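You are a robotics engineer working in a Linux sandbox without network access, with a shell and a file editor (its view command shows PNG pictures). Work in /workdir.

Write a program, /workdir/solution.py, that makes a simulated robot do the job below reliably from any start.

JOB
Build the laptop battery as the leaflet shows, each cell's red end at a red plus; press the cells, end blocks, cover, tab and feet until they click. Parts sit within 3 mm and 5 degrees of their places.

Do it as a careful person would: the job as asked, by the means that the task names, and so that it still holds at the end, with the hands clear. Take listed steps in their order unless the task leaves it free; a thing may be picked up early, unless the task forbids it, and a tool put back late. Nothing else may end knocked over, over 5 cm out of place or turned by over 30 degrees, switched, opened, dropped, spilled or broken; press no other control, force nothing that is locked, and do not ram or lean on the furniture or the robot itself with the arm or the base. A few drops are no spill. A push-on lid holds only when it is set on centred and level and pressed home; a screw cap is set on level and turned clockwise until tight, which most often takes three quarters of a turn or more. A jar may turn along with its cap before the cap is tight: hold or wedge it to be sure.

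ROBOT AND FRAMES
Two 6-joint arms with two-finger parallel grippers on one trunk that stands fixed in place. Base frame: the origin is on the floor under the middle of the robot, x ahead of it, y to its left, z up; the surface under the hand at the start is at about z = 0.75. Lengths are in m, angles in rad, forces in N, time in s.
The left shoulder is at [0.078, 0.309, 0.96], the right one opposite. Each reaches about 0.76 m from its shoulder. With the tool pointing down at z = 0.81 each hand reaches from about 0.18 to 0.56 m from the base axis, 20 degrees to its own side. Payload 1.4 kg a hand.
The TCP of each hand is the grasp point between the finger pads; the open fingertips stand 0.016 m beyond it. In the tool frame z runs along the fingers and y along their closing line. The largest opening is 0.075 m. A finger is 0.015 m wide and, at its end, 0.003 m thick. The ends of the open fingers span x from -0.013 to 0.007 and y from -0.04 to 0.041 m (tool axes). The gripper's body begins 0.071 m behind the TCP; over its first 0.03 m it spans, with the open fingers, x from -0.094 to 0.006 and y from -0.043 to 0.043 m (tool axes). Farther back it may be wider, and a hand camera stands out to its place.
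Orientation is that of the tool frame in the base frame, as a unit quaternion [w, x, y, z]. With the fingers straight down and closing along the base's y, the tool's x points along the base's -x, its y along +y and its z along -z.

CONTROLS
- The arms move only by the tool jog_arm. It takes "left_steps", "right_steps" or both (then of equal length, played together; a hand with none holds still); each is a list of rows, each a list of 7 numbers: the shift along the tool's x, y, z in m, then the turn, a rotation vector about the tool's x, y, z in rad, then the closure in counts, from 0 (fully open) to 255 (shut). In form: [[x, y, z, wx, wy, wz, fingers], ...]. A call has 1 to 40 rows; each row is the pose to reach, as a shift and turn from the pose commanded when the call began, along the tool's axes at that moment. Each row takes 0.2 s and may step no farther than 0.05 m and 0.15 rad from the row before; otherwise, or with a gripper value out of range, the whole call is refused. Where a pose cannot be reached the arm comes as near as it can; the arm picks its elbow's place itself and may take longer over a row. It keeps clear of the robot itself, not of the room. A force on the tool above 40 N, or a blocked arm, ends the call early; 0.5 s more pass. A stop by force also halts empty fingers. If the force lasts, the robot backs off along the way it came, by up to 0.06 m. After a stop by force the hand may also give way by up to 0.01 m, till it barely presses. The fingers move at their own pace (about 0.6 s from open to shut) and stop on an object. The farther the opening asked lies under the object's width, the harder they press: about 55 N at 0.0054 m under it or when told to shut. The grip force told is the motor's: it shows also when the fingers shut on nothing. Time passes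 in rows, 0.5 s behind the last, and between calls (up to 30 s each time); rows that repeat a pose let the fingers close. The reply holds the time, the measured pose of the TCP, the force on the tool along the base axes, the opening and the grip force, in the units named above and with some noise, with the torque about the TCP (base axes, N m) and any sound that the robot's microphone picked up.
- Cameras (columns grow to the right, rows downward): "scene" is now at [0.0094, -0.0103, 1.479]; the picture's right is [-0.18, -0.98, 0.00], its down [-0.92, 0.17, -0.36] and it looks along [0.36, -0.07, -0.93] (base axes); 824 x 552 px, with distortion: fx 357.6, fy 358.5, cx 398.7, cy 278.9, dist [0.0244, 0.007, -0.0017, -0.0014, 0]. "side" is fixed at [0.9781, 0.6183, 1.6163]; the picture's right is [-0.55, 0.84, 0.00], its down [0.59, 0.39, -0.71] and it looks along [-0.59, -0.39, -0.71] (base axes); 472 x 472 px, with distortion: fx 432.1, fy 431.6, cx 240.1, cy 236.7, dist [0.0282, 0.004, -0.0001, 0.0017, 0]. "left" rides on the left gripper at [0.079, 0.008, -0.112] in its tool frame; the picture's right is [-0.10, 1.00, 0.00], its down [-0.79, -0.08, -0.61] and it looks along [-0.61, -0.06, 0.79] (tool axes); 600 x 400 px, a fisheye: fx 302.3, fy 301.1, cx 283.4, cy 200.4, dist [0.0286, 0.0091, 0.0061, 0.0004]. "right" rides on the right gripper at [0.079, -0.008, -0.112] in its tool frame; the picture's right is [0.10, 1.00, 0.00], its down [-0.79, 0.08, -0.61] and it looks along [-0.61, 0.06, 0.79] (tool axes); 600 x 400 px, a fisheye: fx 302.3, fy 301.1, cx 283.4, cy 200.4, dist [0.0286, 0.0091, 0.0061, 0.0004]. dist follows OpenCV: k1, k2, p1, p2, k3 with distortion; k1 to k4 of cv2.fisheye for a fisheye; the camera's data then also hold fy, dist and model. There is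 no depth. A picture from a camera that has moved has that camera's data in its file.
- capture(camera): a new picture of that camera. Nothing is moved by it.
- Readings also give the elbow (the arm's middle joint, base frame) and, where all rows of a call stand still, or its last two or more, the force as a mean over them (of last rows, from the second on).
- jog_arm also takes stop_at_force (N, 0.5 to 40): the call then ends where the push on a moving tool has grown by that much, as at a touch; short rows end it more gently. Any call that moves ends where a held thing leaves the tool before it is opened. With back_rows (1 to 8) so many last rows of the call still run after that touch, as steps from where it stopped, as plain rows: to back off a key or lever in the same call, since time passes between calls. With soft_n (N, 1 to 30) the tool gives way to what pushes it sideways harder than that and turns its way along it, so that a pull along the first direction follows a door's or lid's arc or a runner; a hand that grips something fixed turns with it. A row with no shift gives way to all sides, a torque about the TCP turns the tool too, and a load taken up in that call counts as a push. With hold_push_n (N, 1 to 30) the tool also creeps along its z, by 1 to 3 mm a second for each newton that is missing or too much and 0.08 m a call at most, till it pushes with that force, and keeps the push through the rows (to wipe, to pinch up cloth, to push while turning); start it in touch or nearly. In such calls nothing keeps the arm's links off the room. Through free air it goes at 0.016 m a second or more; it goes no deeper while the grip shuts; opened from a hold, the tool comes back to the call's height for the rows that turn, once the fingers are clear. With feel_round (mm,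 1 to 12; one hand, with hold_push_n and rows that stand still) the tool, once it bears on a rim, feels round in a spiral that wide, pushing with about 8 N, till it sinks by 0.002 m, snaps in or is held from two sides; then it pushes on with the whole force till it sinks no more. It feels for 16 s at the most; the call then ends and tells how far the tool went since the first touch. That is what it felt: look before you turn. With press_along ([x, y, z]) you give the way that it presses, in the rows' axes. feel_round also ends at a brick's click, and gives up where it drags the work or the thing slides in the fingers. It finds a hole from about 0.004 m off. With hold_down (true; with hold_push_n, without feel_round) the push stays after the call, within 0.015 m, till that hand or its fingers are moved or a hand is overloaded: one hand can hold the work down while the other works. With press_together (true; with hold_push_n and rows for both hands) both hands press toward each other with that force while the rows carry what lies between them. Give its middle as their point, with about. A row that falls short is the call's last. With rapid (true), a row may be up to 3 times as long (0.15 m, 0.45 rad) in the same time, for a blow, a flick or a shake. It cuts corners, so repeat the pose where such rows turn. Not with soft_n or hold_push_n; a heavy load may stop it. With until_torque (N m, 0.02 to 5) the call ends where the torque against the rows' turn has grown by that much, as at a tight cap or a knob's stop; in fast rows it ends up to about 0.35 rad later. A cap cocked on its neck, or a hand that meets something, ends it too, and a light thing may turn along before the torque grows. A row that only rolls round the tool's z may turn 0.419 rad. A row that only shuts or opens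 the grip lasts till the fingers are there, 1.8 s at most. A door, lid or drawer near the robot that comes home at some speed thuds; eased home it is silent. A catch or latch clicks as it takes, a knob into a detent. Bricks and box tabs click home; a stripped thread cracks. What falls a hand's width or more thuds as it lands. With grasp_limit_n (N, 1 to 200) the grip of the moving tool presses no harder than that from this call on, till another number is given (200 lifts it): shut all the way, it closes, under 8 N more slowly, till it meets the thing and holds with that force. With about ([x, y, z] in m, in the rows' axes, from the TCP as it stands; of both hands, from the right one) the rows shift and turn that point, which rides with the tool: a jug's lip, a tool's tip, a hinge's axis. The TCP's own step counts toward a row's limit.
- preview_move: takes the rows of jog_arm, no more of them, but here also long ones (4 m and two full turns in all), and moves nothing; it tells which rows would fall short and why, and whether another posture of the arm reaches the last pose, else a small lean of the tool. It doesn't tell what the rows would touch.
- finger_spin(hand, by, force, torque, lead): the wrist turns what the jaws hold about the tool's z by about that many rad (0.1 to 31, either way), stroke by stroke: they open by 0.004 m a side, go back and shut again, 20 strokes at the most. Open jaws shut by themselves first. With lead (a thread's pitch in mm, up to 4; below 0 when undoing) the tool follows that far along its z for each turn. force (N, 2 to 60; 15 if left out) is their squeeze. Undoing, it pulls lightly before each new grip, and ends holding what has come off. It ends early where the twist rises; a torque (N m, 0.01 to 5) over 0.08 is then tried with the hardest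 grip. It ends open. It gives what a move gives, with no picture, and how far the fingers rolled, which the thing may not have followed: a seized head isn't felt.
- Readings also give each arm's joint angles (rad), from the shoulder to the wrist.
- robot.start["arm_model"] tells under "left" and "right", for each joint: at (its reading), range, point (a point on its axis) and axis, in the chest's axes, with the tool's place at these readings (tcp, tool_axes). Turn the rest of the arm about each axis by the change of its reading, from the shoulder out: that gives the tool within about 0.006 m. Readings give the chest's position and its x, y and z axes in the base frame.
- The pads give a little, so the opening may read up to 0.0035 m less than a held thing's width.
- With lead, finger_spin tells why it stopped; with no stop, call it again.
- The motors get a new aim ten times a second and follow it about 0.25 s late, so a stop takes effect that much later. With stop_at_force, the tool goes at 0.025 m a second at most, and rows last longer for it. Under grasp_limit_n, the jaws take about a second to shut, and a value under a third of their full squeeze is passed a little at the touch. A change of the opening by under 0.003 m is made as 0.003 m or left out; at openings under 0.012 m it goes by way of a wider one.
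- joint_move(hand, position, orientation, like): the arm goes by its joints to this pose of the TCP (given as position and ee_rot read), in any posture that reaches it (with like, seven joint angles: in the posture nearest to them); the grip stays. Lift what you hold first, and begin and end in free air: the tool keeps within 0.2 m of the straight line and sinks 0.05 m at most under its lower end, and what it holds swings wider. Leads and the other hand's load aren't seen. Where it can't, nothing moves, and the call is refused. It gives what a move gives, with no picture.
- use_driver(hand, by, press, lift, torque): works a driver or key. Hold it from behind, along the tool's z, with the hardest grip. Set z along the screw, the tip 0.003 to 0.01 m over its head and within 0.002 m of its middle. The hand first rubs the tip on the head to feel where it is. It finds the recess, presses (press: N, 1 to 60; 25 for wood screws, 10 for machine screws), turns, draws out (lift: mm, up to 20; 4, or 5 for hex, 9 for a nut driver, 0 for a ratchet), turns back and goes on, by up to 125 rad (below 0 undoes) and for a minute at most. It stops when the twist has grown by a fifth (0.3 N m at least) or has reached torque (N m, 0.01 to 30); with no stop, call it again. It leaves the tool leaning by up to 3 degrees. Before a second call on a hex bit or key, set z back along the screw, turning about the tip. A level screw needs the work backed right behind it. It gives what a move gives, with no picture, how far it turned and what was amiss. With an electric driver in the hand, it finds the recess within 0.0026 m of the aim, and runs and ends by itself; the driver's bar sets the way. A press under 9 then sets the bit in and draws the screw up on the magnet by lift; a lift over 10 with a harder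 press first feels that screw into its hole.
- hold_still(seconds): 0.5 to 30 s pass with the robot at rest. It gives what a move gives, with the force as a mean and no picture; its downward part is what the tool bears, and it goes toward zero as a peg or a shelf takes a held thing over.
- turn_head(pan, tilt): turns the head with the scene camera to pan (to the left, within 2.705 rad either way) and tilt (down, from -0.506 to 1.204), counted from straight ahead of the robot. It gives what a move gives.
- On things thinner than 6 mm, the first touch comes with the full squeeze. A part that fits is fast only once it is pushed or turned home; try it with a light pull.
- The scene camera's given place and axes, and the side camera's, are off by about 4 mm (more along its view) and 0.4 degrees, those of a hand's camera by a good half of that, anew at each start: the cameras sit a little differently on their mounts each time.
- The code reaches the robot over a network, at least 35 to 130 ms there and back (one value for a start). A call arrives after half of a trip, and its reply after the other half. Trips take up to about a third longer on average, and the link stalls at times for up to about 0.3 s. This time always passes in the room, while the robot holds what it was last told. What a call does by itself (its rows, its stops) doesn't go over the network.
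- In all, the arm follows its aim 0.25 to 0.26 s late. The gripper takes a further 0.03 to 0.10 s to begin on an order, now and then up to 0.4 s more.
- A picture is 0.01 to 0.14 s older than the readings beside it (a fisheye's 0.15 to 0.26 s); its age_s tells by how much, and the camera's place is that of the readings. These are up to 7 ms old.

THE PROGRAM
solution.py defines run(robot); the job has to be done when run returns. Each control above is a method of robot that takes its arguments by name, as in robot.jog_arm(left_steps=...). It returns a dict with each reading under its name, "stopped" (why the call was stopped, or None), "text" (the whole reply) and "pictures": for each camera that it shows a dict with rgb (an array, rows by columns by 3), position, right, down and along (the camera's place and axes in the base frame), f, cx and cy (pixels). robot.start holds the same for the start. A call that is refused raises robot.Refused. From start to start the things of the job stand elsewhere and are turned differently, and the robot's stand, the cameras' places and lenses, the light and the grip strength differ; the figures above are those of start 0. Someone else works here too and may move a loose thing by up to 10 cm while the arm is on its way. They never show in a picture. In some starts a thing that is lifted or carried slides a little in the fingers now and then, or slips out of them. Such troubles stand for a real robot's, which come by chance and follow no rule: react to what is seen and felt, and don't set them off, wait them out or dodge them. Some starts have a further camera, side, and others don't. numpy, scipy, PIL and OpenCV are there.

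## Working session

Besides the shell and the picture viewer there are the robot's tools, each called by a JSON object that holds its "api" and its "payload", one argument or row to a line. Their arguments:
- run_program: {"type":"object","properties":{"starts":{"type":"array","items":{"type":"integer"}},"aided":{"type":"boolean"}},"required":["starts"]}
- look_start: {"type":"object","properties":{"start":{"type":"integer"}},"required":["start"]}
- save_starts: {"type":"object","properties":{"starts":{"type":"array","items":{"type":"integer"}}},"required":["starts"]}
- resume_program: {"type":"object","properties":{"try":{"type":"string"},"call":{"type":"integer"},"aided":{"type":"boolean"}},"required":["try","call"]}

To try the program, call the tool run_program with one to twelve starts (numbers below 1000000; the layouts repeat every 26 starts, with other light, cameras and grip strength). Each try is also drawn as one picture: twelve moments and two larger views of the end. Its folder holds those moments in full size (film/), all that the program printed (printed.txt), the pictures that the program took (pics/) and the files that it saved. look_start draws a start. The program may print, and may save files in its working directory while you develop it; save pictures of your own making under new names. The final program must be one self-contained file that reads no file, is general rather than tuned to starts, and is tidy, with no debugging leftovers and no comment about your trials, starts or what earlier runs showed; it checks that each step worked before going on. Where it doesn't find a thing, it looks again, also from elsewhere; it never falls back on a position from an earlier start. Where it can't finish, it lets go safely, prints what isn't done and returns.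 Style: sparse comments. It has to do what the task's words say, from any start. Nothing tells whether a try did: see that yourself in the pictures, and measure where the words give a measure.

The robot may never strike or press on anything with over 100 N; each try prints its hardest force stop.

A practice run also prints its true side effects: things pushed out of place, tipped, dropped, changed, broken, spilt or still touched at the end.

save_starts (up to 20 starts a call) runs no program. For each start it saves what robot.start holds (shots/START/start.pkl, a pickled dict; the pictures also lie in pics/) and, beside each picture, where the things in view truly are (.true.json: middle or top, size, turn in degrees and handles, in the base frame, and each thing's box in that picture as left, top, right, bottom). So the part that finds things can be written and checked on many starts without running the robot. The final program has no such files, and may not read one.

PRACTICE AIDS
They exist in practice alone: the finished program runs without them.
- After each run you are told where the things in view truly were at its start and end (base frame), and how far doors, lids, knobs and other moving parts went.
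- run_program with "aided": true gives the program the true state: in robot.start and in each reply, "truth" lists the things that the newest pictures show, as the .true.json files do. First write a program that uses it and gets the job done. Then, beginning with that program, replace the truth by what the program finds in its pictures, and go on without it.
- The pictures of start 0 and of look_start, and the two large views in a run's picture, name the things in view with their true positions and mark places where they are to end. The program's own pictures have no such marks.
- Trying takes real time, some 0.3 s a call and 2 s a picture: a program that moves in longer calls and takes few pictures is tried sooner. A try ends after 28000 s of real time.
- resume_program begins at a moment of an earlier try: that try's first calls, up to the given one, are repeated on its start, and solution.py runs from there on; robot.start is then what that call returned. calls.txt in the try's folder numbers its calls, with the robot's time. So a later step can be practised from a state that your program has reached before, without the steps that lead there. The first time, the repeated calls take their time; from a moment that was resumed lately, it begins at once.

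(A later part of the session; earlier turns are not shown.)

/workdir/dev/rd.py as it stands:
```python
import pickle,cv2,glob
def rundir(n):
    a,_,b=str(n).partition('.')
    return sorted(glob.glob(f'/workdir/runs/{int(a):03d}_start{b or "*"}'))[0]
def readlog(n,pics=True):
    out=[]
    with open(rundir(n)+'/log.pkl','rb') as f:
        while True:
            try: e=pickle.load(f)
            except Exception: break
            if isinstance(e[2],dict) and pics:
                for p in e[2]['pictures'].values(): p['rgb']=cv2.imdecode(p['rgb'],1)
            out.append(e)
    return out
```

```bash
cd /workdir && cat src/80_scene.py
```

```text
# ---------------------------------------------------------------- keeping track of the bench

SWEEP = [(x, y, 0) for x in (340, 220, 90, -40, -180, -300) for y in (50, -120)]
SHELL_HANDLES = np.array([(100 * s, 29.5 * t, 4) for s, t in SIDES] + [(134.2, 0, 4), (-134.2, 0, 4)])
SHELL_NORMALS = np.array([t * EY for _, t in SIDES] + [EX, -EX])


def sliding(shift, turn_deg):
    """The covariance of something that stays flat on its support."""
    return spread((shift, shift, shift / 20), (turn_deg / 20, turn_deg / 20, turn_deg))


def align_widely(view, model, T, others):
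    """The fit near the pose, unless one farther off is clearly better."""
    near = far = align(view, model, T, spread(1, 0.4), others)
    for size in (2, 1):
        far = align(view, model, far.T, spread((3, 4, 2), (3, 1, 1.5)) * size ** 2, others)
    return far if far.score > near.score + 0.05 else near


class Scene:
    """What lies where, as the cameras show it. One arm works at a time while the other is parked."""

    def __init__(self, robot):
        self.robot, self.arms = robot, [Arm(robot, side) for side in ("right", "left")]
        self.table, *fittings = bench_solids()
        self.bench = Body(fittings, np.eye(4), np.zeros((6, 6)))
        self.battery = Body(shell_solids(), np.eye(4), sliding(0.5, 0.2))
        self.wanted, self.parts, self.doubts, self.blocked = [seat.kind for seat in SEATS], [], [], []

    @property
    def fixed(self):
        return [self.table] + CLUTTER + self.bench.solids + self.battery.solids

    @property
    def free_height(self):
        return 14 + max(22, *(solid.corners[:, 2].max() for solid in self.battery.solids + self.loose()))

    def loose(self, but=None):
        return [part.hull for part in self.parts if part is not but]

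    def park(self, but=None):
        for arm in self.arms:
            if arm is not but and not arm.parked:
                arm.cruise(arm.ready, self.free_height + 10)
                arm.swing(arm.parking)
                arm.parked = True

    def reach(self, arm, T):
        """Brings the tool to a pose from above."""
        self.park(arm)
        if arm.parked:
            arm.swing(arm.ready)
        arm.parked, rise = False, max(self.free_height - arm.lowest(T), 0)
        arm.cruise(arm.joints_for(raised(T, rise * (rise > 4))), self.free_height)
        if rise > 4:
            arm.go(T, 10)

    def head_view(self):
        """The head camera's view, placed by the mat and the shell, and the work frame in the base frame."""
        self.park()
        picture = self.robot.capture(camera="scene")["pictures"]["scene"]
        view = View(picture, told_pose(picture))
        frame = find_mat(view)
        view.T = inv(frame) @ view.T
        fit = align(view, self.bench.model + self.battery.solids, np.eye(4), spread(6, (0.4, 0.4, 1.5)), [self.table])
        view.T, frame = inv(fit.T) @ view.T, frame @ fit.T
        view.hide([PLATFORM.moved(inv(frame))], 3)
        note("head view", fit.score, view=view)
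        if fit.score < 0.2:
            raise Trouble("the mat is not in sight")
        return view, pose((*frame[:2, 3], MAT_HEIGHT), EZ * np.arctan2(frame[1, 0], frame[0, 0]))

    def get_bearings(self, pan):
        for arm in self.arms:
            arm.swing(arm.parking)
            arm.parked = True
        self.robot.turn_head(pan=pan, tilt=1.05)
        view, frame = self.head_view()
        self.parts = []
        self.adopt(self.chart(view), self.wanted)
        for arm in self.arms:
            arm.calibration = Calibration(arm.chain, frame)
        for arm in self.arms[::-1]:
            view = self.calibrate(arm)
        self.check_polarity(view)

    def calibrate(self, arm):
        self.park(arm)
        for i, (x, y, z, twist, lean) in enumerate(((170, -70, 85, 0, -10), (170, -50, 70, -55, 0), (110, -30, 65, 40, 10))):
            T, cost = arm.pointing(np.array([x * arm.chain.sign, y, z]), (0, 0, 0), twist * arm.chain.sign, lean)
            if np.isfinite(cost):
                self.reach(arm, T)
                view = self.look(arm, first=i == 0)
        return view

    def check_polarity(self, view):
        """Turns the plan round if the red pluses lie at the other end of the bays."""
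        marks = apply(self.battery.T, [[(x + side, y, FLOOR) for x, y in BAYS] for side in (24, -24)])
        rgb, seen = view.sample(view.project(marks))
        plus, minus = np.sum(tone(rgb)[..., 1] * seen.all(0), 1)
        note("polarity", plus, minus, seen.all(0).sum())
        if minus > plus + 1:
            self.battery.T = self.battery.T @ turned(EZ, np.pi)

    def look(self, arm, first=False):
        """A hand camera's view; the bench and the battery in it correct the arm's calibration."""
        view = arm.picture()
        if first:
            arm.mount = arm.fit_mount(view)
            view.T = arm.tool @ arm.mount
        before = arm.tool  # dbg
        rest = [self.table] + CLUTTER + self.loose() + arm.held_solids
        self.battery.cov = self.battery.cov + sliding(0.15, 0.05)
        arm.relocate(view, self.bench.solids, self.battery.solids, rest)
        fits = []  # dbg
        for body, other in itertools.permutations((self.bench, self.battery)):
            arm.register(view, body, other.solids + rest)
            fits.append(arm.last_fit)  # dbg
        note("look", arm.side[0], *(f"{f.score:.2f}/{f.count}" for f in fits), offset(arm.tool, before), view=view)
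        return view

    def aim(self, place, in_tool, twists=(0,), **posture):
        """The arm that best puts a point of its tool on the place, and its pose."""
        options = [(arm, *arm.pointing(place, in_tool, twist, **posture), twist) for arm in self.arms for twist in twists]
        arm, T, cost, _ = min(options, key=lambda option: option[2] + 0.6 * option[0].parked + abs(option[3]) / 150)
        if not np.isfinite(cost):
            raise OutOfReach("a place is out of reach")
        return arm, T

    def look_at(self, place, in_tool, twists=(0, -50, 50, -90, 90), **posture):
        arm, T = self.aim(np.r_[max(place[0], -275), place[1:]], in_tool, twists, **posture)
        arm.opening = OPEN
        self.reach(arm, raised(T, max(self.free_height - arm.lowest(T), 0)))
        return self.look(arm)

    def doubted(self, kind, place):
        return any(kind is other and norm(place[:2] - there[:2]) < 12 for other, there in self.doubts)

    def chart(self, view):
        """The view's chart, without the fixed things that could be mistaken for parts."""
        chart, landmarks = Chart(view), [solid for solid in self.bench.solids if solid.colour == CREAM] + self.battery.solids
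        if chart.close:
            chart.explain(landmarks)
        chart.leave_out([LEAFLET] + landmarks * (not chart.close))
        chart.seen = chart.clear
        return chart

    def adopt(self, chart, kinds):
        """Adds such parts as the chart shows; they may displace small pale guesses that no close look has borne out."""
        sure = [part.hull for part in self.parts if part.sure or part.kind in kinds or part.kind not in (FOOT, GAUGE)]
        for kind, T in find_parts(chart, kinds, sure, self.doubted):
            self.parts.append(Part(kind, T))
            note("found", kind.name, T, truth=kind)

    def survey(self):
        """Lists the parts anew with the head camera, except those that a close look has borne out."""
        chart = self.chart(self.head_view()[0])
        self.parts, missing = [part for part in self.parts if part.sure], list(self.wanted)
        for part in self.parts + [arm.load for arm in self.arms if arm.load]:
            if part.kind in missing:
                missing.remove(part.kind)
        self.adopt(chart, missing)

    def scan(self, place, kind):
        """Looks for one more part of the kind with a hand camera, from high above the place."""
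        self.adopt(self.chart(self.look_at(np.array(place), (-10, 0, 120))), [kind])

    def search(self, kind):
        """Looks for a part with the head camera, then with the hand cameras all over the bench."""
        if sum(other is kind for other, _ in self.doubts) < 4:
            self.survey()
        for place in SWEEP:
            if not self.count(kind):
                self.scan(place, kind)
        if not self.count(kind):
            self.doubts = []
            raise Trouble(f"no {kind.name} is to be seen")

    def count(self, kind):
        return sum(part.kind is kind for part in self.parts)

    def by_battery(self, part):
        return clearance(apply(part.T, part.kind.points) * (1, 1, 0), [cuboid((*2 * SHELL_HALF, 50)).moved(self.battery.T)]) < 8

    def chart_of(self, part, view):
        chart = self.chart(view)
        chart.leave_out([other.hull for other in self.parts if other is not part and (other.sure or norm(other.place - part.place) > 12)])
        return chart

    def measure(self, part, view):
        """Finds how the part lies from this view and the earlier ones, and tells whether there is a trace of it."""
        kind = part.kind
        chart = self.chart_of(part, view)
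        part.charts.append(chart)
        fit = locate(kind, part.charts, part.place)
        propped = self.by_battery(part) or len(part.missed) > 1
        if propped:
            heights = relief(self.bench.solids + self.battery.solids + [other.hull for other in self.parts if other.sure and other is not part])
            fit = max((search_propped(kind, part.charts, T, heights) for T in (fit.T, part.T)), key=lambda fit: fit.score)
        note("measure", kind.name, fit.score / fit.count, chart.shows(kind, fit.T), fit.T, truth=kind)
        part.sure = chart.shows(kind, fit.T) or propped and self.shows(chart, part, fit.T)
        if clearance(fit.T[None, :3, 3], self.battery.solids) < -3 or not (part.sure or fit.score > 0.2 * fit.count):
            return False
        part.T = right_way_up(part, fit.T)
        lengthwise = np.r_[part.T[:3, 0] * kind.size[0] / 50, 0, 0, 0]
        self.refine(part, view, (spread(1.5, 3) if propped else spread((1, 1, 0.3), (1, 1, 2))) + np.outer(lengthwise, lengthwise))
        return True

    def refine(self, part, view, cov):
        """Fits the part's edges near its pose, and tells whether it is there."""
        fit = align(view, part.model, part.T, cov, self.fixed + self.loose(part), 2.0)
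        there = fit.score > 0.38 or fit.score > 0.2 and self.shows(self.chart_of(part, view), part, fit.T)
        note("refine", part.kind.name, f"{fit.score:.2f}/{fit.count}", there, fit.T, truth=part.kind)
        if there and plausible(offset(fit.T, part.T), cov):
            part.T = fit.T
        return there

    def shows(self, chart, part, T):
        """Whether the part shows at that pose, so far as nothing hides it."""
        sight = apply(T, part.kind.points) - chart.eye
        return chart.shows(part.kind, T, cast(self.fixed + self.loose(part), chart.eye, unit(sight))[0] > norm(sight) - 3)

    def inspect(self, part):
        """Measures a part from above, and from the side too unless it lies plainly flat. Forgets it if it is not there."""
        expected = part.place
        for _ in range(2):
            part.charts, place = [], part.place
            there = self.measure(part, self.look_at(place, (35, 0, 60)))
            if norm(part.place - place) < 15:
                break
        if there and (part.T[2, 2] < 0.99 or part.missed or not part.sure or self.by_battery(part)):
            with contextlib.suppress(OutOfReach):
                there = self.measure(part, self.look_at(part.place, (0, 0, 55), (-45, 45)))
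        if there and part.sure:
            self.parts = [other for other in self.parts if other.sure or part.hull.distance(other.place[None])[0] > 0]
            return True
        self.parts.remove(part)
        self.doubts.append((part.kind, expected))
        self.adopt(part.charts[0], [part.kind])
        return False

    @property
    def shell_home(self):
        return turned(EZ, np.pi * (self.battery.T[0, 0] < 0))

    def shell_astray(self, view):
        """The shell's pose if it seems to ride on one of its brackets, else None."""
        fittings = [solid for solid in self.bench.model if solid.middle[2] > 0]
        rest = [self.table, *CLUTTER, *self.loose(), *(solid for solid in self.bench.model if solid not in fittings)]
        bench = align_widely(view, fittings, np.eye(4), self.battery.solids + rest)
        shell = align_widely(view, self.battery.model, self.battery.T, fittings + rest)
        T = inv(bench.T) @ shell.T
        shifts = apply(T, SHELL_HANDLES) - apply(self.shell_home, SHELL_HANDLES)
        note("shell", *(f"{fit.score:.2f}/{fit.count}" for fit in (bench, shell)), T)
        sure = min(bench.score, shell.score) > 0.35 and bench.count > 40 and shell.count > 250
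        return T if sure and np.any(np.abs(shifts) > (4, 4, 3.5)) else None
```

```bash
cd /workdir && cat src/60_arm.py
```

```text
# ---------------------------------------------------------------- the arms

STIFFNESS = np.array([80.0, 80, 80, 10, 10, 10])
DRAG, DRAG_PER_LOAD = np.array([7, 8, 7, 10, 11.5, 12.5]) / 1000, np.array([0, 1.8, 1.3, 6, 6, 0]) / 1000
DROOP, LATE_ROWS = np.array([0, 4.5, 3.5, -1, 0, 0]) / 1000, np.array([0, 0, 0, 0.6, 0.6, 0.6])
OPEN, PAD_GIVE, GOOD_FIT = 75.0, 0.7, 0.3


class Trouble(Exception):
    """A step did not go as planned."""


class OutOfReach(Trouble):
    """A pose was not even tried."""


def weight_torques(chain, q):
    T, points, axes = chain.frames(q)
    middles = np.array([points[0], points[1:3].mean(0), points[2:4].mean(0), points[3:5].mean(0),
                        *apply(T, [(-44, 0, -140), (-25, 0, -88)])])
    weights = np.array([0, 1.3, 1.0, 0.45, 0.35, 0.58]) * 9.81e-3
    moments = np.array([weights[j:] @ (middles[j:] - points[j]) for j in range(6)])
    return moments[:, 0] * axes[:, 1] - moments[:, 1] * axes[:, 0]


def lever(start, end):
    """Turns a step of a rigid thing at one point into its step at another."""
    L = np.eye(6)
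    L[:3, 3:] = np.cross(end - start, np.eye(3))
    return L


def way_out(T):
    """The direction nearest to straight up in which open fingers slide off a part."""
    closing = T[..., :3, 1]
    return unit(EZ - closing * closing[..., 2:])


def strain(q):
    """How awkward a posture is: a stretched arm aims badly. Infinite where it is out of range."""
    room = np.minimum(q - JOINT_LOW, JOINT_HIGH - q)
    cost = 6 * np.maximum(1.1 - q[..., 2], 0) ** 2 + np.sum(np.maximum(0.4 - room, 0), -1)
    return np.where(np.all(room > (0.1, 0.1, 0.22, 0.1, 0.1, 0.1), -1), cost, np.inf)


class Calibration:
    """A Kalman filter for how the true tool pose follows from the joint readings.

    Its rows of six: the arm's stand, joint zeros, sag, backlash, the tool's seat, and two passing errors.
    """
    PRIOR = np.array([[11, 11, 4, 0.008, 0.008, 0.01], [0.016, 0.016, 0.016, 0.035, 0.035, 0.055],
                      [0, 0.0004, 0.001, 0.003, 0.003, 0], [0.001, 0, 0, 0.0015, 0.0015, 0.0015],
                      [0.6, 0.4, 0.6, 0.004, 0.004, 0.004]])
    PASSING = np.array([[0.002, 0.001, 0.001, 0.002, 0.002, 0.004], [0.4, 0.4, 0.4, 0.001, 0.001, 0.001]])

    def __init__(self, chain, bench_pose):
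        self.chain, self.stand = chain, inv(bench_pose) @ pose(chain.root)
        self.x = np.zeros((7, 6))
        self.x[2:4] = np.array([[0, 0.8, 0.5, 9, 3, 0], [2, 0, 0, 1, 1, 3]]) / 1000
        self.P = np.diag(np.vstack([self.PRIOR, self.PASSING]).ravel() ** 2)

    @property
    def base(self):
        return nudged(self.stand, self.x[0]) @ pose(-self.chain.root)

    @property
    def seat(self):
        return nudged(np.eye(4), self.x[4] + self.x[6])

    def factors(self, q, heading):
        load = weight_torques(self.chain, q)
        return np.array([np.ones(6), load, np.tanh(load / 0.03 - 2 * heading), np.zeros(6), np.ones(6)])

    def bend(self, q, heading):
        return np.sum(self.x[1:6] * self.factors(q, heading), 0)

    def tool(self, q, heading):
        return self.base @ self.chain.forward(q + self.bend(q, heading)) @ self.seat

    def rough_joints(self, T):
        return self.chain.inverse(inv(self.base) @ T @ inv(self.seat)) - self.x[1]

    def joints(self, T, heading):
        q = self.rough_joints(T)
        return q + self.x[1] - self.bend(q, heading) if np.all(np.isfinite(q)) else q

    def sensitivity(self, q, heading):
        T = self.tool(q, heading)
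        by_joint = np.kron(np.eye(2), self.stand[:3, :3]) @ self.chain.jacobian(q + self.x[1])
        blocks = [lever(self.stand[:3, 3], T[:3, 3])] + [by_joint * f for f in self.factors(q, heading)]
        blocks[4] = np.kron(np.eye(2), T[:3, :3])
        return np.hstack(blocks + [blocks[4]])

    def restart(self, q, heading, T):
        """Gives up its certainty and jumps to the tool's pose as seen."""
        P, H = np.diag(np.vstack([self.PRIOR, self.PASSING]).ravel() ** 2), self.sensitivity(q, heading)
        gain = P @ H.T @ np.linalg.inv(H @ P @ H.T + spread(1.5, 0.5))
        for _ in range(2):
            self.x += (gain @ offset(T, self.tool(q, heading))).reshape(-1, 6)
        self.P = P - gain @ H @ P

    def fade(self, keep, size=1.0):
        """Lets the passing errors decay to this share, and allows for new ones."""
        scale = np.r_[np.ones(30), np.full(12, keep)]
        self.x[5:] *= keep
        self.P = self.P * np.outer(scale, scale)
        self.P += np.diag(np.r_[self.PRIOR.ravel() * 0.02, self.PASSING.ravel() * size] ** 2) * (1 - keep ** 2)


class Arm:
    """Moves one hand in the work frame, leading each joint by what its friction holds back."""

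    def __init__(self, robot, side):
        self.robot, self.side, self.chain = robot, side, Chain(side)
        self.calibration, self.heard = None, []
        self.heading, self.trim = np.zeros(6), np.zeros((3, 6))
        self.take(robot.start)
        self.command, self.in_step, self.seen_at = self.q, False, self.q
        self.opening, self.load, self.hold, self.parked = OPEN, None, None, True
        self.parking = self.chain.inverse(pose((200, -430 * self.chain.sign, 960)) @ turned(EY, np.pi))
        self.ready = np.r_[0.1 * self.chain.sign, self.parking[1:]]
        self.mount = inv(self.read_pose) @ told_pose(robot.start["pictures"][side])

    def take(self, reply):
        w, x, y, z = reply[self.side + "_ee_rot"]
        self.read_pose = pose(np.array(reply[self.side + "_position"]) * 1000, Rotation.from_quat([x, y, z, w]).as_matrix())
        q = self.chain.joints(reply[self.side + "_joint angles"])
        J = self.chain.jacobian(q)[:3]
        miss = self.read_pose[:3, 3] - self.chain.forward(q)[:3, 3]
        self.q = q + J.T @ np.linalg.solve(J @ J.T + 1e4 * np.eye(3), miss)
        self.width = reply[self.side + "_grip_width"] * 1000
        self.force = np.array(reply[self.side + "_ft_force"])
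        self.reply = reply
        self.heard += [line for line in reply.get("text", "").splitlines() if line.startswith("heard")]

    @property
    def tool(self):
        return self.calibration.tool(self.q, self.heading)

    def joints_for(self, T, heading=None):
        q = self.calibration.joints(T, self.heading if heading is None else heading)
        if not np.all((q > JOINT_LOW) & (q < JOINT_HIGH)):
            raise OutOfReach(f"the {self.side} hand cannot reach")
        return q

    def lifted(self, shift):
        """Joint angles that lift the tool by the shift or, at the end of its reach, by the shoulder alone."""
        try:
            return self.joints_for(pose(shift) @ self.tool)
        except Trouble:
            return self.q - np.eye(6)[1] * norm(shift) / 500

    def strain_at(self, T):
        room = self.chain.room(inv(self.calibration.base) @ T)
        return np.where(room > 0, strain(self.calibration.rough_joints(T)) + (np.maximum(25 - room, 0) / 10) ** 3, np.inf)

    def pointing(self, point, in_tool, twist=0.0, lean=0.0, facing=None):
        """The pose that puts a point of the tool on a point, leaning out little more than asked, and its cost."""
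        x, y, _ = point - self.calibration.stand[:3, 3] if facing is None else facing
        leans = np.arange(lean, 49, 2) * DEG
        poses = np.array([pose(point, EZ * np.arctan2(y, x)) @ turned(EY, np.pi - a) for a in leans])
        poses = poses @ turned(EZ, twist * DEG) @ pose(-np.array(in_tool))
        costs = self.strain_at(poses) + 2 * leans
        costs[[LEAFLET.distance(apply(T, hand_outline(OPEN))).min() < 10 for T in poses]] = np.inf
        return poses[costs.argmin()], costs.min()

    def lead(self, q, heading):
        drag = DRAG + DRAG_PER_LOAD * np.abs(weight_torques(self.chain, q))
        return heading * drag - DROOP + self.trim[heading.astype(int), range(6)]

    def swing(self, q):
        """A joint move, which also makes the commanded pose known."""
        T = self.chain.forward(q)
        self.take(self.robot.joint_move(hand=self.side, position=(T[:3, 3] / 1000).tolist(),
                                        orientation=np.roll(Rotation.from_matrix(T[:3, :3]).as_quat(), 1).tolist()))
        self.command, self.in_step = q, not self.reply["stopped"]

    def send(self, commands, **options):
        """Plays joint commands, a row each, with more rows where a step is too long."""
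        rows = [self.command]
        for q in np.clip(commands, JOINT_LOW, JOINT_HIGH):
            step = offset(self.chain.forward(q), self.chain.forward(rows[-1]))
            rows += list(np.linspace(rows[-1], q, 2 + int(max(norm(step[:3]) / 45, norm(step[3:]) / 0.14)))[1:])
        for first in range(1, len(rows), 40):
            back = inv(self.chain.forward(self.command))
            steps = [offset(back @ self.chain.forward(q), np.eye(4)) / (1000, 1000, 1000, 1, 1, 1) for q in rows[first:first + 40]]
            counts = float(np.clip(255 * (1 - self.opening / OPEN), 0, 255))
            self.take(self.robot.jog_arm(**{self.side + "_steps": [[*s.tolist(), counts] for s in steps]}, **options))
            self.command = rows[first:first + 40][-1]
            if self.reply["stopped"] or "out of reach" in self.reply["text"]:
                self.command, self.in_step = self.q, False
                raise Trouble(f"the {self.side} arm stopped short: {self.reply['stopped'] or 'out of reach'}")

    def follow(self, legs, rest=2):
        """Goes through (joint readings, mm per row) legs and learns from where the last one ends."""
        commands, start, run = [], self.q, np.zeros(6)
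        for end, pace in legs:
            step = offset(self.chain.forward(end), self.chain.forward(start))
            count = 1 + int(max(norm(step[:3]), 300 * norm(step[3:]), 300 * np.abs(end - start).max()) / pace)
            heading = np.where(np.abs(end - start) > 0.0015, np.sign(end - start), self.heading)
            run, self.heading = run * (heading == self.heading) + np.abs(end - start), heading
            commands += list(np.linspace(start + self.lead(start, heading), end + self.lead(end, heading), count + 1)[1:])
            start = end
        self.send(commands + commands[-1:] * rest)
        if rest > 1 and np.abs(start - self.q).max() > 0.06:
            self.command, self.in_step = self.q, False
            raise Trouble(f"the {self.side} arm did not arrive")
        if rest > 1 and pace < 10:
            self.trim[self.heading.astype(int), range(6)] += 0.25 * np.clip(start - self.q, -0.01, 0.01) * (run > 0.012)

    def go(self, T, pace=40.0, rest=2):
        """A joint-space move that eases in over its last stretch."""
        end = self.joints_for(T)
        way = max(norm(T[:3, 3] - self.tool[:3, 3]), 300 * np.abs(end - self.q).max(), 1)
        legs = [(end + (self.q - end) * left / way, min(pace, fast)) for left, fast in ((32, 40), (12, 20)) if way > left + 3]
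        self.follow(legs + [(end, min(pace, 4.5))], rest)

    def land(self, T):
        """Comes down to a pose, again if the joints stick too far from it."""
        for slack in (1.3, 1.6, 2.0, 3.0):
            self.go(T, 5)
            miss = offset(self.tool, T)
            note("landed", miss)
            if abs(miss[2]) < slack and norm(miss[:2]) < slack + 1:
                return
            self.back_off(12)
        raise Trouble(f"something is in the way of the {self.side} hand")

    def lowest(self, T):
        return apply(T, self.outline)[:, 2].min()

    @property
    def outline(self):
        held = [apply(self.hold, self.load.kind.hull.corners)] if self.load else []
        return np.vstack([hand_outline(max(self.width, self.opening)), *held])

    @property
    def held_solids(self):
        return moved(self.load.model, self.tool @ self.hold) if self.load else []

    def cruise(self, end, height):
        """Rises to the height and swings to the joint angles, over what is low and round the leaflet."""
        if self.lowest(self.tool) < height - 6:
            self.follow([(self.lifted(EZ * (height - self.lowest(self.tool))), 20)], rest=0)
        outline, path = self.outline, np.linspace(self.q, end, 3 + int(np.abs(end - self.q).max() / 0.11))[1:-1]
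        for q in path:
            for _ in range(50):
                points = apply(self.calibration.tool(q, self.heading), outline)
                if LEAFLET.distance(points).min() < 30:
                    q[0] -= 0.01
                elif points[:, 2].min() < height - 3 or min(clearance(points, LAPTOPS), self.chain.room(self.chain.forward(q))) < 14:
                    q[1] -= 0.01
                else:
                    break
        self.follow([(q, 42) for q in path] + [(end, 15)])

    def bear(self, legs, point):
        """Goes through (pose, force, rows) legs, bearing with that force on what a point of the tool touches."""
        commands, last, start = [], self.q, self.q
        for T, force, rows in legs:
            q = self.joints_for(T)
            torques = force @ lever(T[:3, 3], apply(T, point))[:3] @ self.calibration.sensitivity(q, self.heading)[:, 6:12] / 1000
            end = q + (1 / STIFFNESS + self.calibration.x[2]) * torques
            self.heading = np.where(np.abs(end - start) > 0.002, np.sign(end - start), self.heading)
            self.heading[1] = 1
            path = np.linspace(start, end, rows + 1)[1:] + self.lead(q, self.heading)
            commands += [*path[:-1] + (q - last) / rows * LATE_ROWS, path[-1]]
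            last, start = q, end
        self.send(commands)

    def back_off(self, distance=25.0):
        self.follow([(self.lifted(distance * way_out(self.tool)), 12)], rest=1)

    def regain_step(self):
        """After a stop the commanded pose is unknown: rises into free air and sets it anew."""
        for attempt in range(4):
            if self.in_step:
                return
            with contextlib.suppress(Trouble):
                if self.lowest(self.tool) < 50:
                    self.send([self.lifted(30 * EZ)] * 2)
            with contextlib.suppress(self.robot.Refused):
                self.swing(self.q + (self.parking - self.q) * attempt / 3)

    def grip(self, opening, **options):
        self.opening = opening
        self.send([self.command] * 2, **options)

    def picture(self):
        view = View(self.robot.capture(camera=self.side)["pictures"][self.side], self.mount)
        view.hide(hand_solids(self.width)[:5], 3)
        self.calibration.fade(0.9 * np.exp(-norm(self.q - self.seen_at) / 0.3))
        self.seen_at, view.T = self.q, self.tool @ self.mount
        return view

    def fit_mount(self, view):
        """Finds where the camera sits from the outline of the fingers."""
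        bare = copy.copy(view)
        bare.T, bare.hidden = self.mount, np.zeros_like(view.hidden)
        backdrop = box(both(2000), both(2000), (300, 310), MAT)
        fit = align(bare, finger_solids(self.width), np.eye(4), spread(1.5, 0.2), [backdrop], 2.5)
        return inv(fit.T) @ self.mount

    def relocate(self, view, bench, battery, others):
        """Seeks the camera's pose far and wide, and starts the calibration anew if one fits clearly better."""
        trial, fits = copy.copy(view), []
        for cov in (spread(0.7, 0.2), spread(11, 3), spread(8, 2), spread(5, 1)):
            pivot = pose(apply(trial.T, 120 * EZ))
            fits.append(align(trial, moved(bench + battery, inv(pivot)), pivot, cov, others, 4.0))
            trial.T = pivot @ inv(fits[-1].T) @ trial.T
        if fits[-1].count > (300 if fits[0].score < 0.35 else 700) and fits[-1].score > max(1.25 * fits[0].score, 0.42):
            before, after = (align(seen, bench, np.eye(4), spread(1, 0.3), battery + others, 4.0) for seen in (view, trial))
            note("RELOCATE", *(f"{f.score:.2f}/{f.count}" for f in (fits[0], fits[-1], before, after)), offset(trial.T @ inv(self.mount), self.tool))
            if after.score > before.score or before.count < 40:  # else it is the shell that has moved
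                self.calibration.restart(self.q, self.heading, trial.T @ inv(self.mount))
                view.T = self.tool @ self.mount

    def register(self, view, body, others):
        """Fits a body to the picture and shares the correction between the body and the calibration."""
        filter_ = self.calibration
        H = lever(self.tool[:3, 3], body.T[:3, 3]) @ filter_.sensitivity(self.q, self.heading)
        S = H @ filter_.P @ H.T + body.cov + spread(0.12, 0.04)
        fit = align(view, body.model, body.T, S, others, 4.0)
        if fit.score > GOOD_FIT:
            gain = np.linalg.inv(S)
            pull, learnt = gain @ offset(fit.T, body.T), gain @ (S - fit.cov) @ gain
            filter_.x -= (filter_.P @ H.T @ pull).reshape(-1, 6)
            filter_.P -= filter_.P @ H.T @ learnt @ H @ filter_.P
            body.T, body.cov = nudged(body.T, body.cov @ pull), body.cov - body.cov @ learnt @ body.cov
            view.T = self.tool @ self.mount
        self.last_fit = fit  # dbg
```

```bash
cd /workdir && cat src/50_vision.py; cat dev/common.py; cat dev/d.sh; ls runs | tail -15
```

```text
# ---------------------------------------------------------------- vision

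TONE_AXES = np.array([[1 / 3, 1 / 3, 1 / 3], [1.3, 0, -1.3], [-0.75, 1.5, -0.75]], np.float32)


def tone(rgb):
    """Log brightness, warmth and greenness: their differences do not depend on the light."""
    return np.log(rgb + 10) @ TONE_AXES.T


def told_pose(picture):
    axes = np.column_stack([picture["right"], picture["down"], picture["along"]])
    return pose(np.array(picture["position"]) * 1000, Rotation.from_matrix(axes).as_matrix())


class View:
    """A picture, its lens and the camera's pose T."""

    def __init__(self, picture, T):
        self.rgb, self.T = np.asarray(picture["rgb"], np.float32), T
        self.focal = np.array([picture["f"], picture.get("fy", picture["f"])])
        self.centre = np.array([picture["cx"], picture["cy"]])
        self.lens = np.array(picture.get("dist", np.zeros(5)))
        self.fisheye = picture.get("model") == "fisheye"
        self.hidden = np.zeros(self.rgb.shape[:2], np.uint8)

    @property
    def eye(self):
        return self.T[:3, 3]

    def project(self, points):
        x, y, z = np.moveaxis((points - self.eye) @ self.T[:3, :3], -1, 0)
        k = self.lens
        if self.fisheye:
            r = np.maximum(np.hypot(x, y), 1e-9)
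            angle = np.arctan2(r, z)
            scale = angle * np.polyval([*k[::-1], 1], angle ** 2) / r
            return np.stack([x * scale, y * scale], -1) * self.focal + self.centre
        x, y = np.clip([x, y] / np.maximum(z, 1e-6), -3, 3)
        r2 = x * x + y * y
        scale = np.polyval([k[4], k[1], k[0], 1], r2) + 2 * (k[2] * y + k[3] * x)
        return np.stack([x * scale + k[3] * r2, y * scale + k[2] * r2], -1) * self.focal + self.centre

    def hide(self, solids, margin):
        """Marks the pixels that the solids cover."""
        self.hidden[:] = 0
        for solid in solids:
            ends = solid.corners[solid.edges[:, :2]]
            pixels = self.project(np.linspace(ends[:, 0], ends[:, 1], 5).reshape(-1, 3))
            cv2.fillConvexPoly(self.hidden, cv2.convexHull(np.clip(pixels, -3000, 3000).round().astype(np.int32)), 1)
        self.hidden = cv2.dilate(self.hidden, np.ones((2 * margin + 1,) * 2, np.uint8))

    def sample(self, pixels):
        """Colours at a 2-d array of pixels, and which of them are in clear view."""
        pixels = pixels.astype(np.float32)
        rgb = cv2.remap(self.rgb, pixels, None, cv2.INTER_LINEAR, borderMode=cv2.BORDER_REPLICATE)
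        return rgb, cv2.remap(self.hidden, pixels, None, cv2.INTER_NEAREST, borderValue=1) == 0


class Outline:
    """Points on the visible edges of some solids, and the picture's profile across each."""

    def __init__(self, view, solids, others, pivot, cov, spacing):
        ends = np.concatenate([solid.edges_from(view.eye) for solid in solids])
        along = ends[:, 1] - ends[:, 0]
        nearest = np.clip(np.sum((view.eye - ends[:, 0]) * along, 1) / norm(along) ** 2, 0, 1)
        distance = norm(ends[:, 0] + nearest[:, None] * along - view.eye)
        count = np.round(norm(along) * view.focal[0] / distance / spacing + 0.2).astype(int)
        edge = np.repeat(np.arange(len(ends)), count)
        share = (np.arange(len(edge)) - (np.cumsum(count) - count)[edge] + 0.5) / count[edge]
        points, along = ends[edge, 0] + share[:, None] * along[edge], unit(along[edge])
        pixels = view.project(points)
        tangent = unit(view.project(points + 0.1 * along) - pixels)
        cells = np.c_[pixels // (0.8 * spacing), np.abs(tangent[:, 0]) > 0.7]
        keep = np.unique(cells, axis=0, return_index=True)[1]
        keep = keep[np.all((pixels[keep] > 3) & (pixels[keep] < np.array(view.hidden.shape[::-1]) - 4), 1)]
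        keep = keep[view.hidden[pixels[keep, 1].astype(int), pixels[keep, 0].astype(int)] == 0]

        sight = points[keep] - view.eye
        across = unit(np.cross(sight, along[keep]))
        aside = across * norm(sight)[:, None] * 1.2 / view.focal[0]
        depth, colour, _ = cast(solids + others, view.eye, unit(np.vstack([sight, sight - aside, sight + aside])))
        depth, colour = depth.reshape(3, -1), tone(colour).reshape(3, -1, 3)
        step = colour[2] - colour[1]
        good = (depth[0] > norm(sight) - 0.7) & (depth.min(0) > norm(sight) - 12) & ~(norm(step) < 0.25)
        keep, across, self.step = keep[good], across[good], step[good]
        self.points, self.pixels, tangent = points[keep], pixels[keep], tangent[keep]
        self.count = len(keep)
        if not self.count:
            return
        normal = tangent[:, ::-1] * (-1, 1)
        gain = np.sum((view.project(self.points + 0.1 * across) - self.pixels) * normal, 1) / 0.1
        self.normal = normal * np.sign(gain)[:, None]
        self.jacobian = np.abs(gain)[:, None] * np.c_[across, np.cross(self.points - pivot, across)]
        sigma = np.sqrt(np.sum(self.jacobian @ cov * self.jacobian, 1))
        self.range = int(np.clip(3 * np.median(sigma), 3, 70)) + 4
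        self.read_profiles(view, tangent)

    def read_profiles(self, view, tangent):
        self.offsets = np.arange(-self.range, self.range + 1)
        lines = self.pixels[:, None] + self.offsets[:, None] * self.normal[:, None]
        samples = [view.sample(lines + shift * tangent[:, None]) for shift in (-1, 0, 1)]
        rgb = np.mean([s[0] for s in samples], 0)
        clear = ndimage.minimum_filter1d(samples[1][1], 5, axis=1)
        change = ndimage.correlate1d(tone(rgb), [-0.5, -0.5, 0, 0.5, 0.5], axis=1)
        size = norm(change) + 1e-6
        known = np.isfinite(self.step[:, :1])
        agree = np.where(known, np.maximum(np.sum(change * unit(self.step)[:, None], 2), 0) / size, 0.8)
        scale = np.where(known, 0.06 + 0.3 * norm(self.step)[:, None], 0.4)
        self.response = np.tanh(size * agree / scale) * agree ** 2 * clear
        self.slope = norm(ndimage.correlate1d(rgb, [-0.25, -0.75, 0, 0.75, 0.25], axis=1))

    def search(self, mean, cov):
        """The step, within the prior, that lays the most edge points on fitting edges."""
        rng, root = np.random.default_rng(0), np.linalg.cholesky(cov)
        rows = rng.permutation(self.count)[:350]
        centre, shape = np.zeros(6), np.eye(6) * 1.2
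        for _ in range(7):
            trials = centre + rng.standard_normal((700, 6)) @ shape.T
            shifts = (mean + trials @ root.T) @ self.jacobian[rows].T
            width = max(np.median(shifts.std(0)) / 3, 0.7)
            wide = ndimage.maximum_filter1d(self.response[rows], 2 * int(width / 1.5) + 1, axis=1)
            wide = np.pad(ndimage.gaussian_filter1d(wide, width, axis=1), ((0, 0), (1, 1)))
            columns = np.clip(np.round(shifts).astype(int) + self.range + 1, 0, 2 * self.range + 2)
            score = wide[np.arange(len(rows)), columns].mean(1) - 0.002 * np.sum(trials ** 2, 1)
            best = trials[np.argsort(-score)[:35]]
            centre, shape = best[:12].mean(0), np.linalg.cholesky(1.2 * np.cov(best.T) + 1e-6 * np.eye(6))
        return mean + root @ centre

    def nearest_edges(self, expected, slack):
        """For each profile the place and strength of the best edge near the expected place."""
        before, here, after = self.slope[:, :-2], self.slope[:, 1:-1], self.slope[:, 2:]
        places = self.offsets[1:-1] + np.clip(0.5 * (after - before) / (2 * here - before - after + 1e-6), -0.5, 0.5)
        strength = self.response[:, 1:-1] * ((here > before) & (here >= after))
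        pick = np.arange(self.count), np.argmax(strength / (1 + ((places - expected[:, None]) / slack) ** 2), 1)
        return places[pick], strength[pick]

    def refine(self, mean, cov, slack):
        """Robust least squares: the step, its covariance and the share of the edges found."""
        step, prior = np.zeros(6), np.linalg.inv(cov)
        for width in np.geomspace(slack, 0.9, 5):
            places, strength = self.nearest_edges(self.jacobian @ step, 1.5 * width)
            self.weight = strength / (1 + ((places - self.jacobian @ step) / width) ** 2) ** 2
            weighted = self.jacobian.T * self.weight / (0.5 + self.weight.sum() / 100)
            information = prior + weighted @ self.jacobian
            step = np.linalg.solve(information, prior @ mean + weighted @ places)
        found = strength * np.exp(-0.5 * (places - self.jacobian @ step) ** 2)
        return step, np.linalg.inv(information), found.mean()


class Fit:
    """A pose, its covariance, and how well and at how many points the picture bears it out."""

    def __init__(self, T, cov, score=0.0, count=0):
        self.T, self.cov, self.score, self.count = T, cov, score, count


def align(view, model, prior, cov, others=(), spacing=3.0, search=True):
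    """Moves the model from its prior pose until its edges lie on those of the picture."""
    fit = Fit(prior, cov)
    for slack in ((None, 4.0, 1.5) if search else (3.0, 1.5)):
        outline = Outline(view, moved(model, fit.T), list(others), fit.T[:3, 3], cov * (slack is None), spacing)
        if outline.count < 8:
            return Fit(prior, cov)
        if slack is None:
            fit = Fit(nudged(fit.T, outline.search(np.zeros(6), cov)), cov)
        else:
            step, after, score = outline.refine(offset(prior, fit.T), cov, slack)
            fit = Fit(nudged(fit.T, step), after, score, outline.count)
    return fit


import sys,glob,pickle,time; sys.path+=['/workdir/dev','/workdir/tmp']
for _f in sorted(glob.glob('/workdir/src/*.py')): exec(compile(open(_f).read(),_f,'exec'))
from truth import load,inwork,workframe
from rd import readlog,rundir
np.set_printoptions(suppress=True,precision=2,linewidth=200)
KINDS_BY={k.name:k for k in (CELL,GAUGE,BLOCK,BOARD,CUTOUT,COVER,FOOT,TAB)}
FR={s:(M0,M,vT) for s,M0,M,vT in pickle.load(open('/workdir/tmp/frames.pkl','rb'))}
def start(s): return pickle.load(open(f'/workdir/shots/{s}/start.pkl','rb'))
def fmt(T): return np.r_[T[:3,3],Rotation.from_matrix(T[:3,:3]).as_euler('xyz',degrees=True)]
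def draw(view,solids,others=(),k=2,col=(0,255,255),im=None):
    if im is None: im=cv2.resize((255*(np.clip(view.rgb[:,:,::-1],0,255)/255)**.75).astype(np.uint8),None,fx=k,fy=k,interpolation=cv2.INTER_CUBIC)
    o=Outline(view,list(solids),list(others),np.zeros(3),np.zeros((6,6)),1.0)
    for p in o.pixels:
        x,y=np.round((p+.5)*k-.5).astype(int); im[y,x]=col
    return im
HV=pickle.load(open('/workdir/tmp/handviews.pkl','rb'))
def views(s):
    st=start(s); M0,M,vT=FR[s]; out={}
    out['scene']=View(st['pictures']['scene'],vT)
    hide=[]
    for cam in ('left','right'):
        T,tool,sc,n=HV[s,cam]
        hide+=moved(hand_solids(75),tool)
        if n>300:
            v=View(st['pictures'][cam],T); v.hide(moved(hand_solids(75)[:5],tool),6); out[cam]=v
    out['scene'].hide(hide,4)
    return out
def trueparts(s):
    return [(KINDS_BY[n],pose(c,EZ*y*DEG),t) for n,c,y,t in inwork(load(s),FR[s][0]) if n!='shell']
def loadviews(run):
    out=[]
    with open(rundir(run)+'/views.pkl','rb') as f:
        while True:
            try: tag,d,extra=pickle.load(f)
            except Exception: break
            v=View.__new__(View); v.__dict__=d; v.rgb=v.rgb.astype(np.float32); out.append((tag,v,extra))
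    return out
def closeup(v,c,r=30,n=200,tag='',solids=None):
    z=unit(c-v.eye); x=unit(EX-z*z[0]); y=np.cross(z,x); g=np.linspace(-r,r,n)
    im=cv2.remap(v.rgb,v.project(c+g[None,:,None]*x+g[:,None,None]*y).astype(np.float32),None,cv2.INTER_CUBIC)[...,::-1].clip(0,255).astype(np.uint8).copy()
    for s in solids or []:
        for e in s.edges_from(v.eye):
            d=e-v.eye; p=np.c_[d@x,d@y]/(d@z)[:,None]*norm(c-v.eye); p=((p/r+1)/2*(n-1)*16).round().astype(int); cv2.line(im,tuple(p[0]),tuple(p[1]),(255,0,255),1,cv2.LINE_AA,4)
    cv2.putText(im,tag,(2,12),0,.42,(0,0,0),3); cv2.putText(im,tag,(2,12),0,.42,(255,255,255)); return im
def sheet(ims,path='/workdir/tmp/o1.png',cols=7):
    ims=list(ims)
    while len(ims)%cols: ims.append(ims[0]*0)
    cv2.imwrite(path,np.vstack([np.hstack(ims[i:i+cols]) for i in range(0,len(ims),cols)]))
def note(*a,**k): pass
def runviews(run):
    L=readlog(run); out={}
    with open(rundir(run)+'/vposes.pkl','rb') as f:
        while True:
            try: n,T,h=pickle.load(f)
            except Exception: break
            v=View(list(L[n][2]['pictures'].values())[0],T); v.hidden=np.unpackbits(h)[:v.hidden.size].reshape(v.hidden.shape); out[n]=v
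    return out
#!/bin/bash
# d.sh run start from to [exclude-regex]
awk -v a=$3 -v b=$4 '$1>=a && $1<=b' /workdir/runs/$(printf %03d $1)_start$2/dbg.txt | grep -Ev "${5:-^$}" | sed 's/-0\.0/0/g; s/\.0\b//g' | cut -c1-150
031_start71
032_start42
033_start42
034_start68
034_start76
034_start77
034_start78
034_start79
034_start80
034_start81
034_start83
034_start86
034_start90
034_start92
034_start93
```

```bash
cd /workdir && dev/d.sh 34 77 236 275 ; cat dev/ed.py; cat dev/cu.py
```

```text
236 ===== board 
238 look r 0.69/206 0.48/553 [-0.1 -0.6 0.4 -0.1 0 -0.1] 
238 measure board 0.89 True [99.7 83.8 -1 0 0 2.8] TRUE [100.5 83.6 -1] y-178 t0
238 refine board 0.53/591 True [99.3 84 -1 1.4 -0.1 2.6] TRUE [100.5 83.6 -1] y-178 t0
238 plan right 1.22 True take [81.9 81.4 18 -172.5 3.8 3.2] leave [-47.8 -0.1 34.2 180 4 0.2] 
241 look r 0.53/190 0.61/633 [0.5 0.5 0.3 0.1 0 0.1] 
241 refine board 0.60/342 True [99.3 84 -1.1 1.4 -0.4 2.6] TRUE [100.5 83.6 -1] y-178 t0
242 landed [-0.5 -0.2 1.4 0.1 0 0] 
244 landed [-1.9 -1.2 0 -0.2 0.4 0.5] 
245 width 8.20 9.00 
246 look r 0.56/234 0.61/684 [0 0 -0.2 0.1 0 0] 
246 hold 0.49/300 [-0.7 -0.2 -0.2 -0.1 -0.6 -0.2] 8.20 
251 look r 0.75/150 0.51/358 [0.2 3.5 0 0.3 0.1 0] 
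251 hold 0.21/334 [-0.5 -2.1 0.1 -0.8 1.7 -2.1] 7.80 
251 hold 0.34/312 [-0.6 -1.1 13.9 -0.1 -14.2 -2.2] 7.80 
253 TROUBLE the right arm stopped short: stopped in row 10 (right hand): the held thing left the tool; the commanded pose is now the measured one 
258 look r 0.72/285 0.59/690 [0.4 -1 -1 -0.2 -0.1 0] 
258 shell 0.77/196 0.59/1033 [-1.6 -0.5 -0.6 0.1 -0.1 -0.1] 
261 head view 0.58 
261 found cover [-0.1 -98.2 6.6 0 0 0.2] TRUE [-0.1 -97.3 8] y0 t0
261 found foot [312.2 -128.7 5.5 0 0 -89.1] TRUE [312.3 -129 5] y89 t0
261 found tab [60.3 -160.2 -5 0 0 160.5] TRUE [59.5 -161.3 -3] y-20 t90
261 found cutout [168.5 -145.4 9 0 0 -168.4] TRUE [168.4 -144.3 9] y12 t0
261 found foot [-13.7 -167.6 -4.5 0 0 136.1] TRUE [-13.8 -167.7 -5] y136 t0
261 found board [-37.6 54.5 9 0 0 -174.4] TRUE [-34.7 55.9 9] y-175 t0
264 look r 0.84/289 0.53/671 [0.4 0.1 0.4 0 0 -0.1] 
266 look r 0.75/372 0.49/355 [-0.5 -0.7 -0.1 0 0 -0.1] 
266 measure board 0.81 True [-35.4 55.6 9 0 0 5.7] TRUE [-34.7 55.9 9] y-175 t0
266 refine board 0.61/617 True [-35.5 55.9 8.9 1.6 -0.3 5.4] TRUE [-34.7 55.9 9] y-175 t0
266 plan right 0.37 True take [-33.8 55.5 28.6 -178.4 11.7 5.8] leave [-28.7 -0.3 34.7 180 12 0] 
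268 look r 0.64/119 0.64/560 [0.6 0.9 0 0.1 0 0] 
268 refine board 0.76/329 True [-35.5 55.9 8.9 1.5 -0.3 5.6] TRUE [-34.7 55.9 9] y-175 t0
269 landed [1.8 -2.9 -3.2 -1 -0.5 0] 
271 landed [-1.3 2.8 4.3 1 0.2 -0.1] 
273 landed [2.3 1.2 -0.7 0 0.1 -0.2] 
274 width 0.00 9.00 
def sub(f,a,b):
    f=f if '/' in f else __import__('glob').glob(f'/workdir/src/{f}*.py')[0]
    s=open(f).read(); assert s.count(a)==1,(f,a,s.count(a)); open(f,'w').write(s.replace(a,b))
def between(f,a,b,new):
    f=f if '/' in f else __import__('glob').glob(f'/workdir/src/{f}*.py')[0]
    s=open(f).read(); assert s.count(a)==1,(f,a,s.count(a)); i=s.index(a); j=s.index(b,i+len(a)) if b else len(s); open(f,'w').write(s[:i]+new+s[j:])
# usage: cu.py run x y z r n1 n2 ... [/ run x y z r n...]   close-ups (r=0: whole pictures)
exec(open('/workdir/dev/common.py').read())
ims=[]
for g in ' '.join(sys.argv[1:]).split('/'):
    a=g.split(); V=runviews(a[0]); c=np.array(list(map(float,a[1:4]))); r=float(a[4])
    for n in a[5:]:
        if r: ims.append(closeup(V[int(n)],c,r,330,tag=f'{a[0]} {n}'))
        else:
            im=cv2.resize(V[int(n)].rgb[...,::-1].clip(0,255).astype(np.uint8),(600,400)); cv2.putText(im,f'{a[0]} {n}',(2,14),0,.5,(0,255,255)); ims.append(im)
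sheet(ims,cols=min(len(ims),4 if r else 2))
```

```bash
cd /workdir && python3 dev/cu.py 34.77 0 0 0 0 246 251; cat dev/logwrap.py 2>/dev/null | head -80; cat dev/replay.py
```

```text
# ======== development only ========
import pickle as _pk, time as _tm
class _Log:
    def __init__(s, robot):
        s._r = robot; s.start = robot.start; s.Refused = robot.Refused; s.n = 0; s.old = []; s.truth = s.M = s.yaw = None; s.t = 0
        if globals().get('_REPLAY'):
            import sys; sys.path += ['/workdir/dev']
            from rd import readlog
            s.old = readlog(_REPLAY[0])[:_REPLAY[1] + 1]; s.start = s.old[0][2]
        s.f = open('log.pkl', 'wb'); s._put('start', {}, s.start)
    def _put(s, name, kw, r):
        if isinstance(r, dict):
            s.t = r.get('time_s', s.t)
            if r.get('pictures'): s.truth = r.get('truth')
            r = dict(r); r['pictures'] = {c: dict(p, rgb=cv2.imencode('.png', p['rgb'])[1]) for c, p in (r.get('pictures') or {}).items()}
        _pk.dump((name, kw, r), s.f); s.f.flush()
    def __getattr__(s, name):
        def call(**kw):
            s.n += 1
            if s.n < len(s.old):
                assert s.old[s.n][0] == name, ('replay differs', s.n, name)
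                r = s.old[s.n][2]; s._put(name, kw, r)
                if s.n == len(s.old) - 1: print('==== live from here')
                if isinstance(r, str): raise s.Refused(r)
                return r
            try: r = getattr(s._r, name)(**kw)
            except s.Refused as e:
                s._put(name, kw, 'REFUSED ' + str(e)); raise
            s._put(name, kw, r); return r
        return call
_run = run
def run(robot):
    global _LOG
    _LOG = _Log(robot); t = _tm.time(); c = _tm.process_time()
    try: _run(_LOG)
    finally: print('calls', _LOG.n, 'sim s', round(_LOG.t), 'MB', __import__('resource').getrusage(0).ru_maxrss // 1024, 'real s', round(_tm.time() - t), 'cpu s', round(_tm.process_time() - c))
import warnings as _w; _w.filterwarnings('ignore', 'Gimbal')
np.set_printoptions(suppress=True, precision=1, linewidth=200)
_NAMES = {'green round cell': 'cell', 'blue contact block': 'block', 'white charge gauge': 'gauge', 'red protection board': 'board', 'yellow thermal cutout': 'cutout', 'black battery cover': 'cover', 'orange release tab': 'tab', 'grey battery foot': 'foot'}
_dbg = None
def _fmt(a):
    if isinstance(a, np.ndarray) and a.shape == (4, 4): a = np.r_[a[:3, 3], Rotation.from_matrix(a[:3, :3]).as_euler('xyz')]
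    if isinstance(a, np.ndarray): return '[' + ' '.join(f'{v:.1f}' for v in (a / [1, 1, 1, DEG, DEG, DEG] if a.shape == (6,) else a.ravel())) + ']'
    return f'{a:.2f}' if isinstance(a, (float, np.floating)) else str(a)
def note(*a, view=None, truth=None):
    global _dbg, _vf
    if _dbg is None: _dbg = open('dbg.txt', 'w', buffering=1); _vf = open('vposes.pkl', 'wb')
    extra = ''
    if view is not None: _pk.dump((_LOG.n, view.T, np.packbits(view.hidden)), _vf); _vf.flush()
    if truth is not None and _LOG.truth:
        mat = [t for t in _LOG.truth if 'mat board' in t['name'] and 'centre' in t]
        if mat: _LOG.M = pose(np.r_[np.array(mat[0]['centre'][:2]) * 1000, 760], EZ * mat[0]['yaw'] * DEG) @ pose((0, 40, 0)); _LOG.yaw = mat[0]['yaw']
        c = [(apply(inv(_LOG.M), np.array(t['centre']) * 1000), t) for t in _LOG.truth if _NAMES.get(t['name']) == truth.name and 'centre' in t and _LOG.M is not None]
        if c:
            p, t = min(c, key=lambda e: norm(e[0] - a[-1][:3, 3])); extra = f"TRUE {_fmt(p)} y{(t.get('yaw', 0) - _LOG.yaw + 180) % 360 - 180:.0f} t{t.get('tilt')}"
    print(_LOG.n, *map(_fmt, a), extra, file=_dbg)
def skip(job, seat):
    return bool(globals().get('_ONLY')) and not any(seat.name.startswith(n) for n in _ONLY)
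# replay a logged run offline through the solution that made it: ns=prepare(run); patch ns; play(ns,run,upto)
import sys,os; sys.path+=['/workdir/dev']
from rd import readlog,rundir
class Done(BaseException): pass
class Fake:
    class Refused(Exception): pass
    def __init__(s,L,upto): s.L=L; s.n=0; s.start=L[0][2]; s.upto=min(upto,len(L)-1)
    def __getattr__(s,name):
        def call(**kw):
            s.n+=1
            if s.n>s.upto: raise Done
            assert s.L[s.n][0]==name,('differs',s.n)
            r=s.L[s.n][2]
            if isinstance(r,str): raise s.Refused(r)
            return r
        return call
def prepare(run):
    ns={}; exec(compile(open(rundir(run)+'/solution.py').read(),'sol','exec'),ns); ns['note']=lambda *a,**k:None; return ns
def play(ns,run,upto=10**6):
    ns['FAKE']=F=Fake(readlog(run),upto)
    try: ns['_run'](F)
    except Done: pass
```

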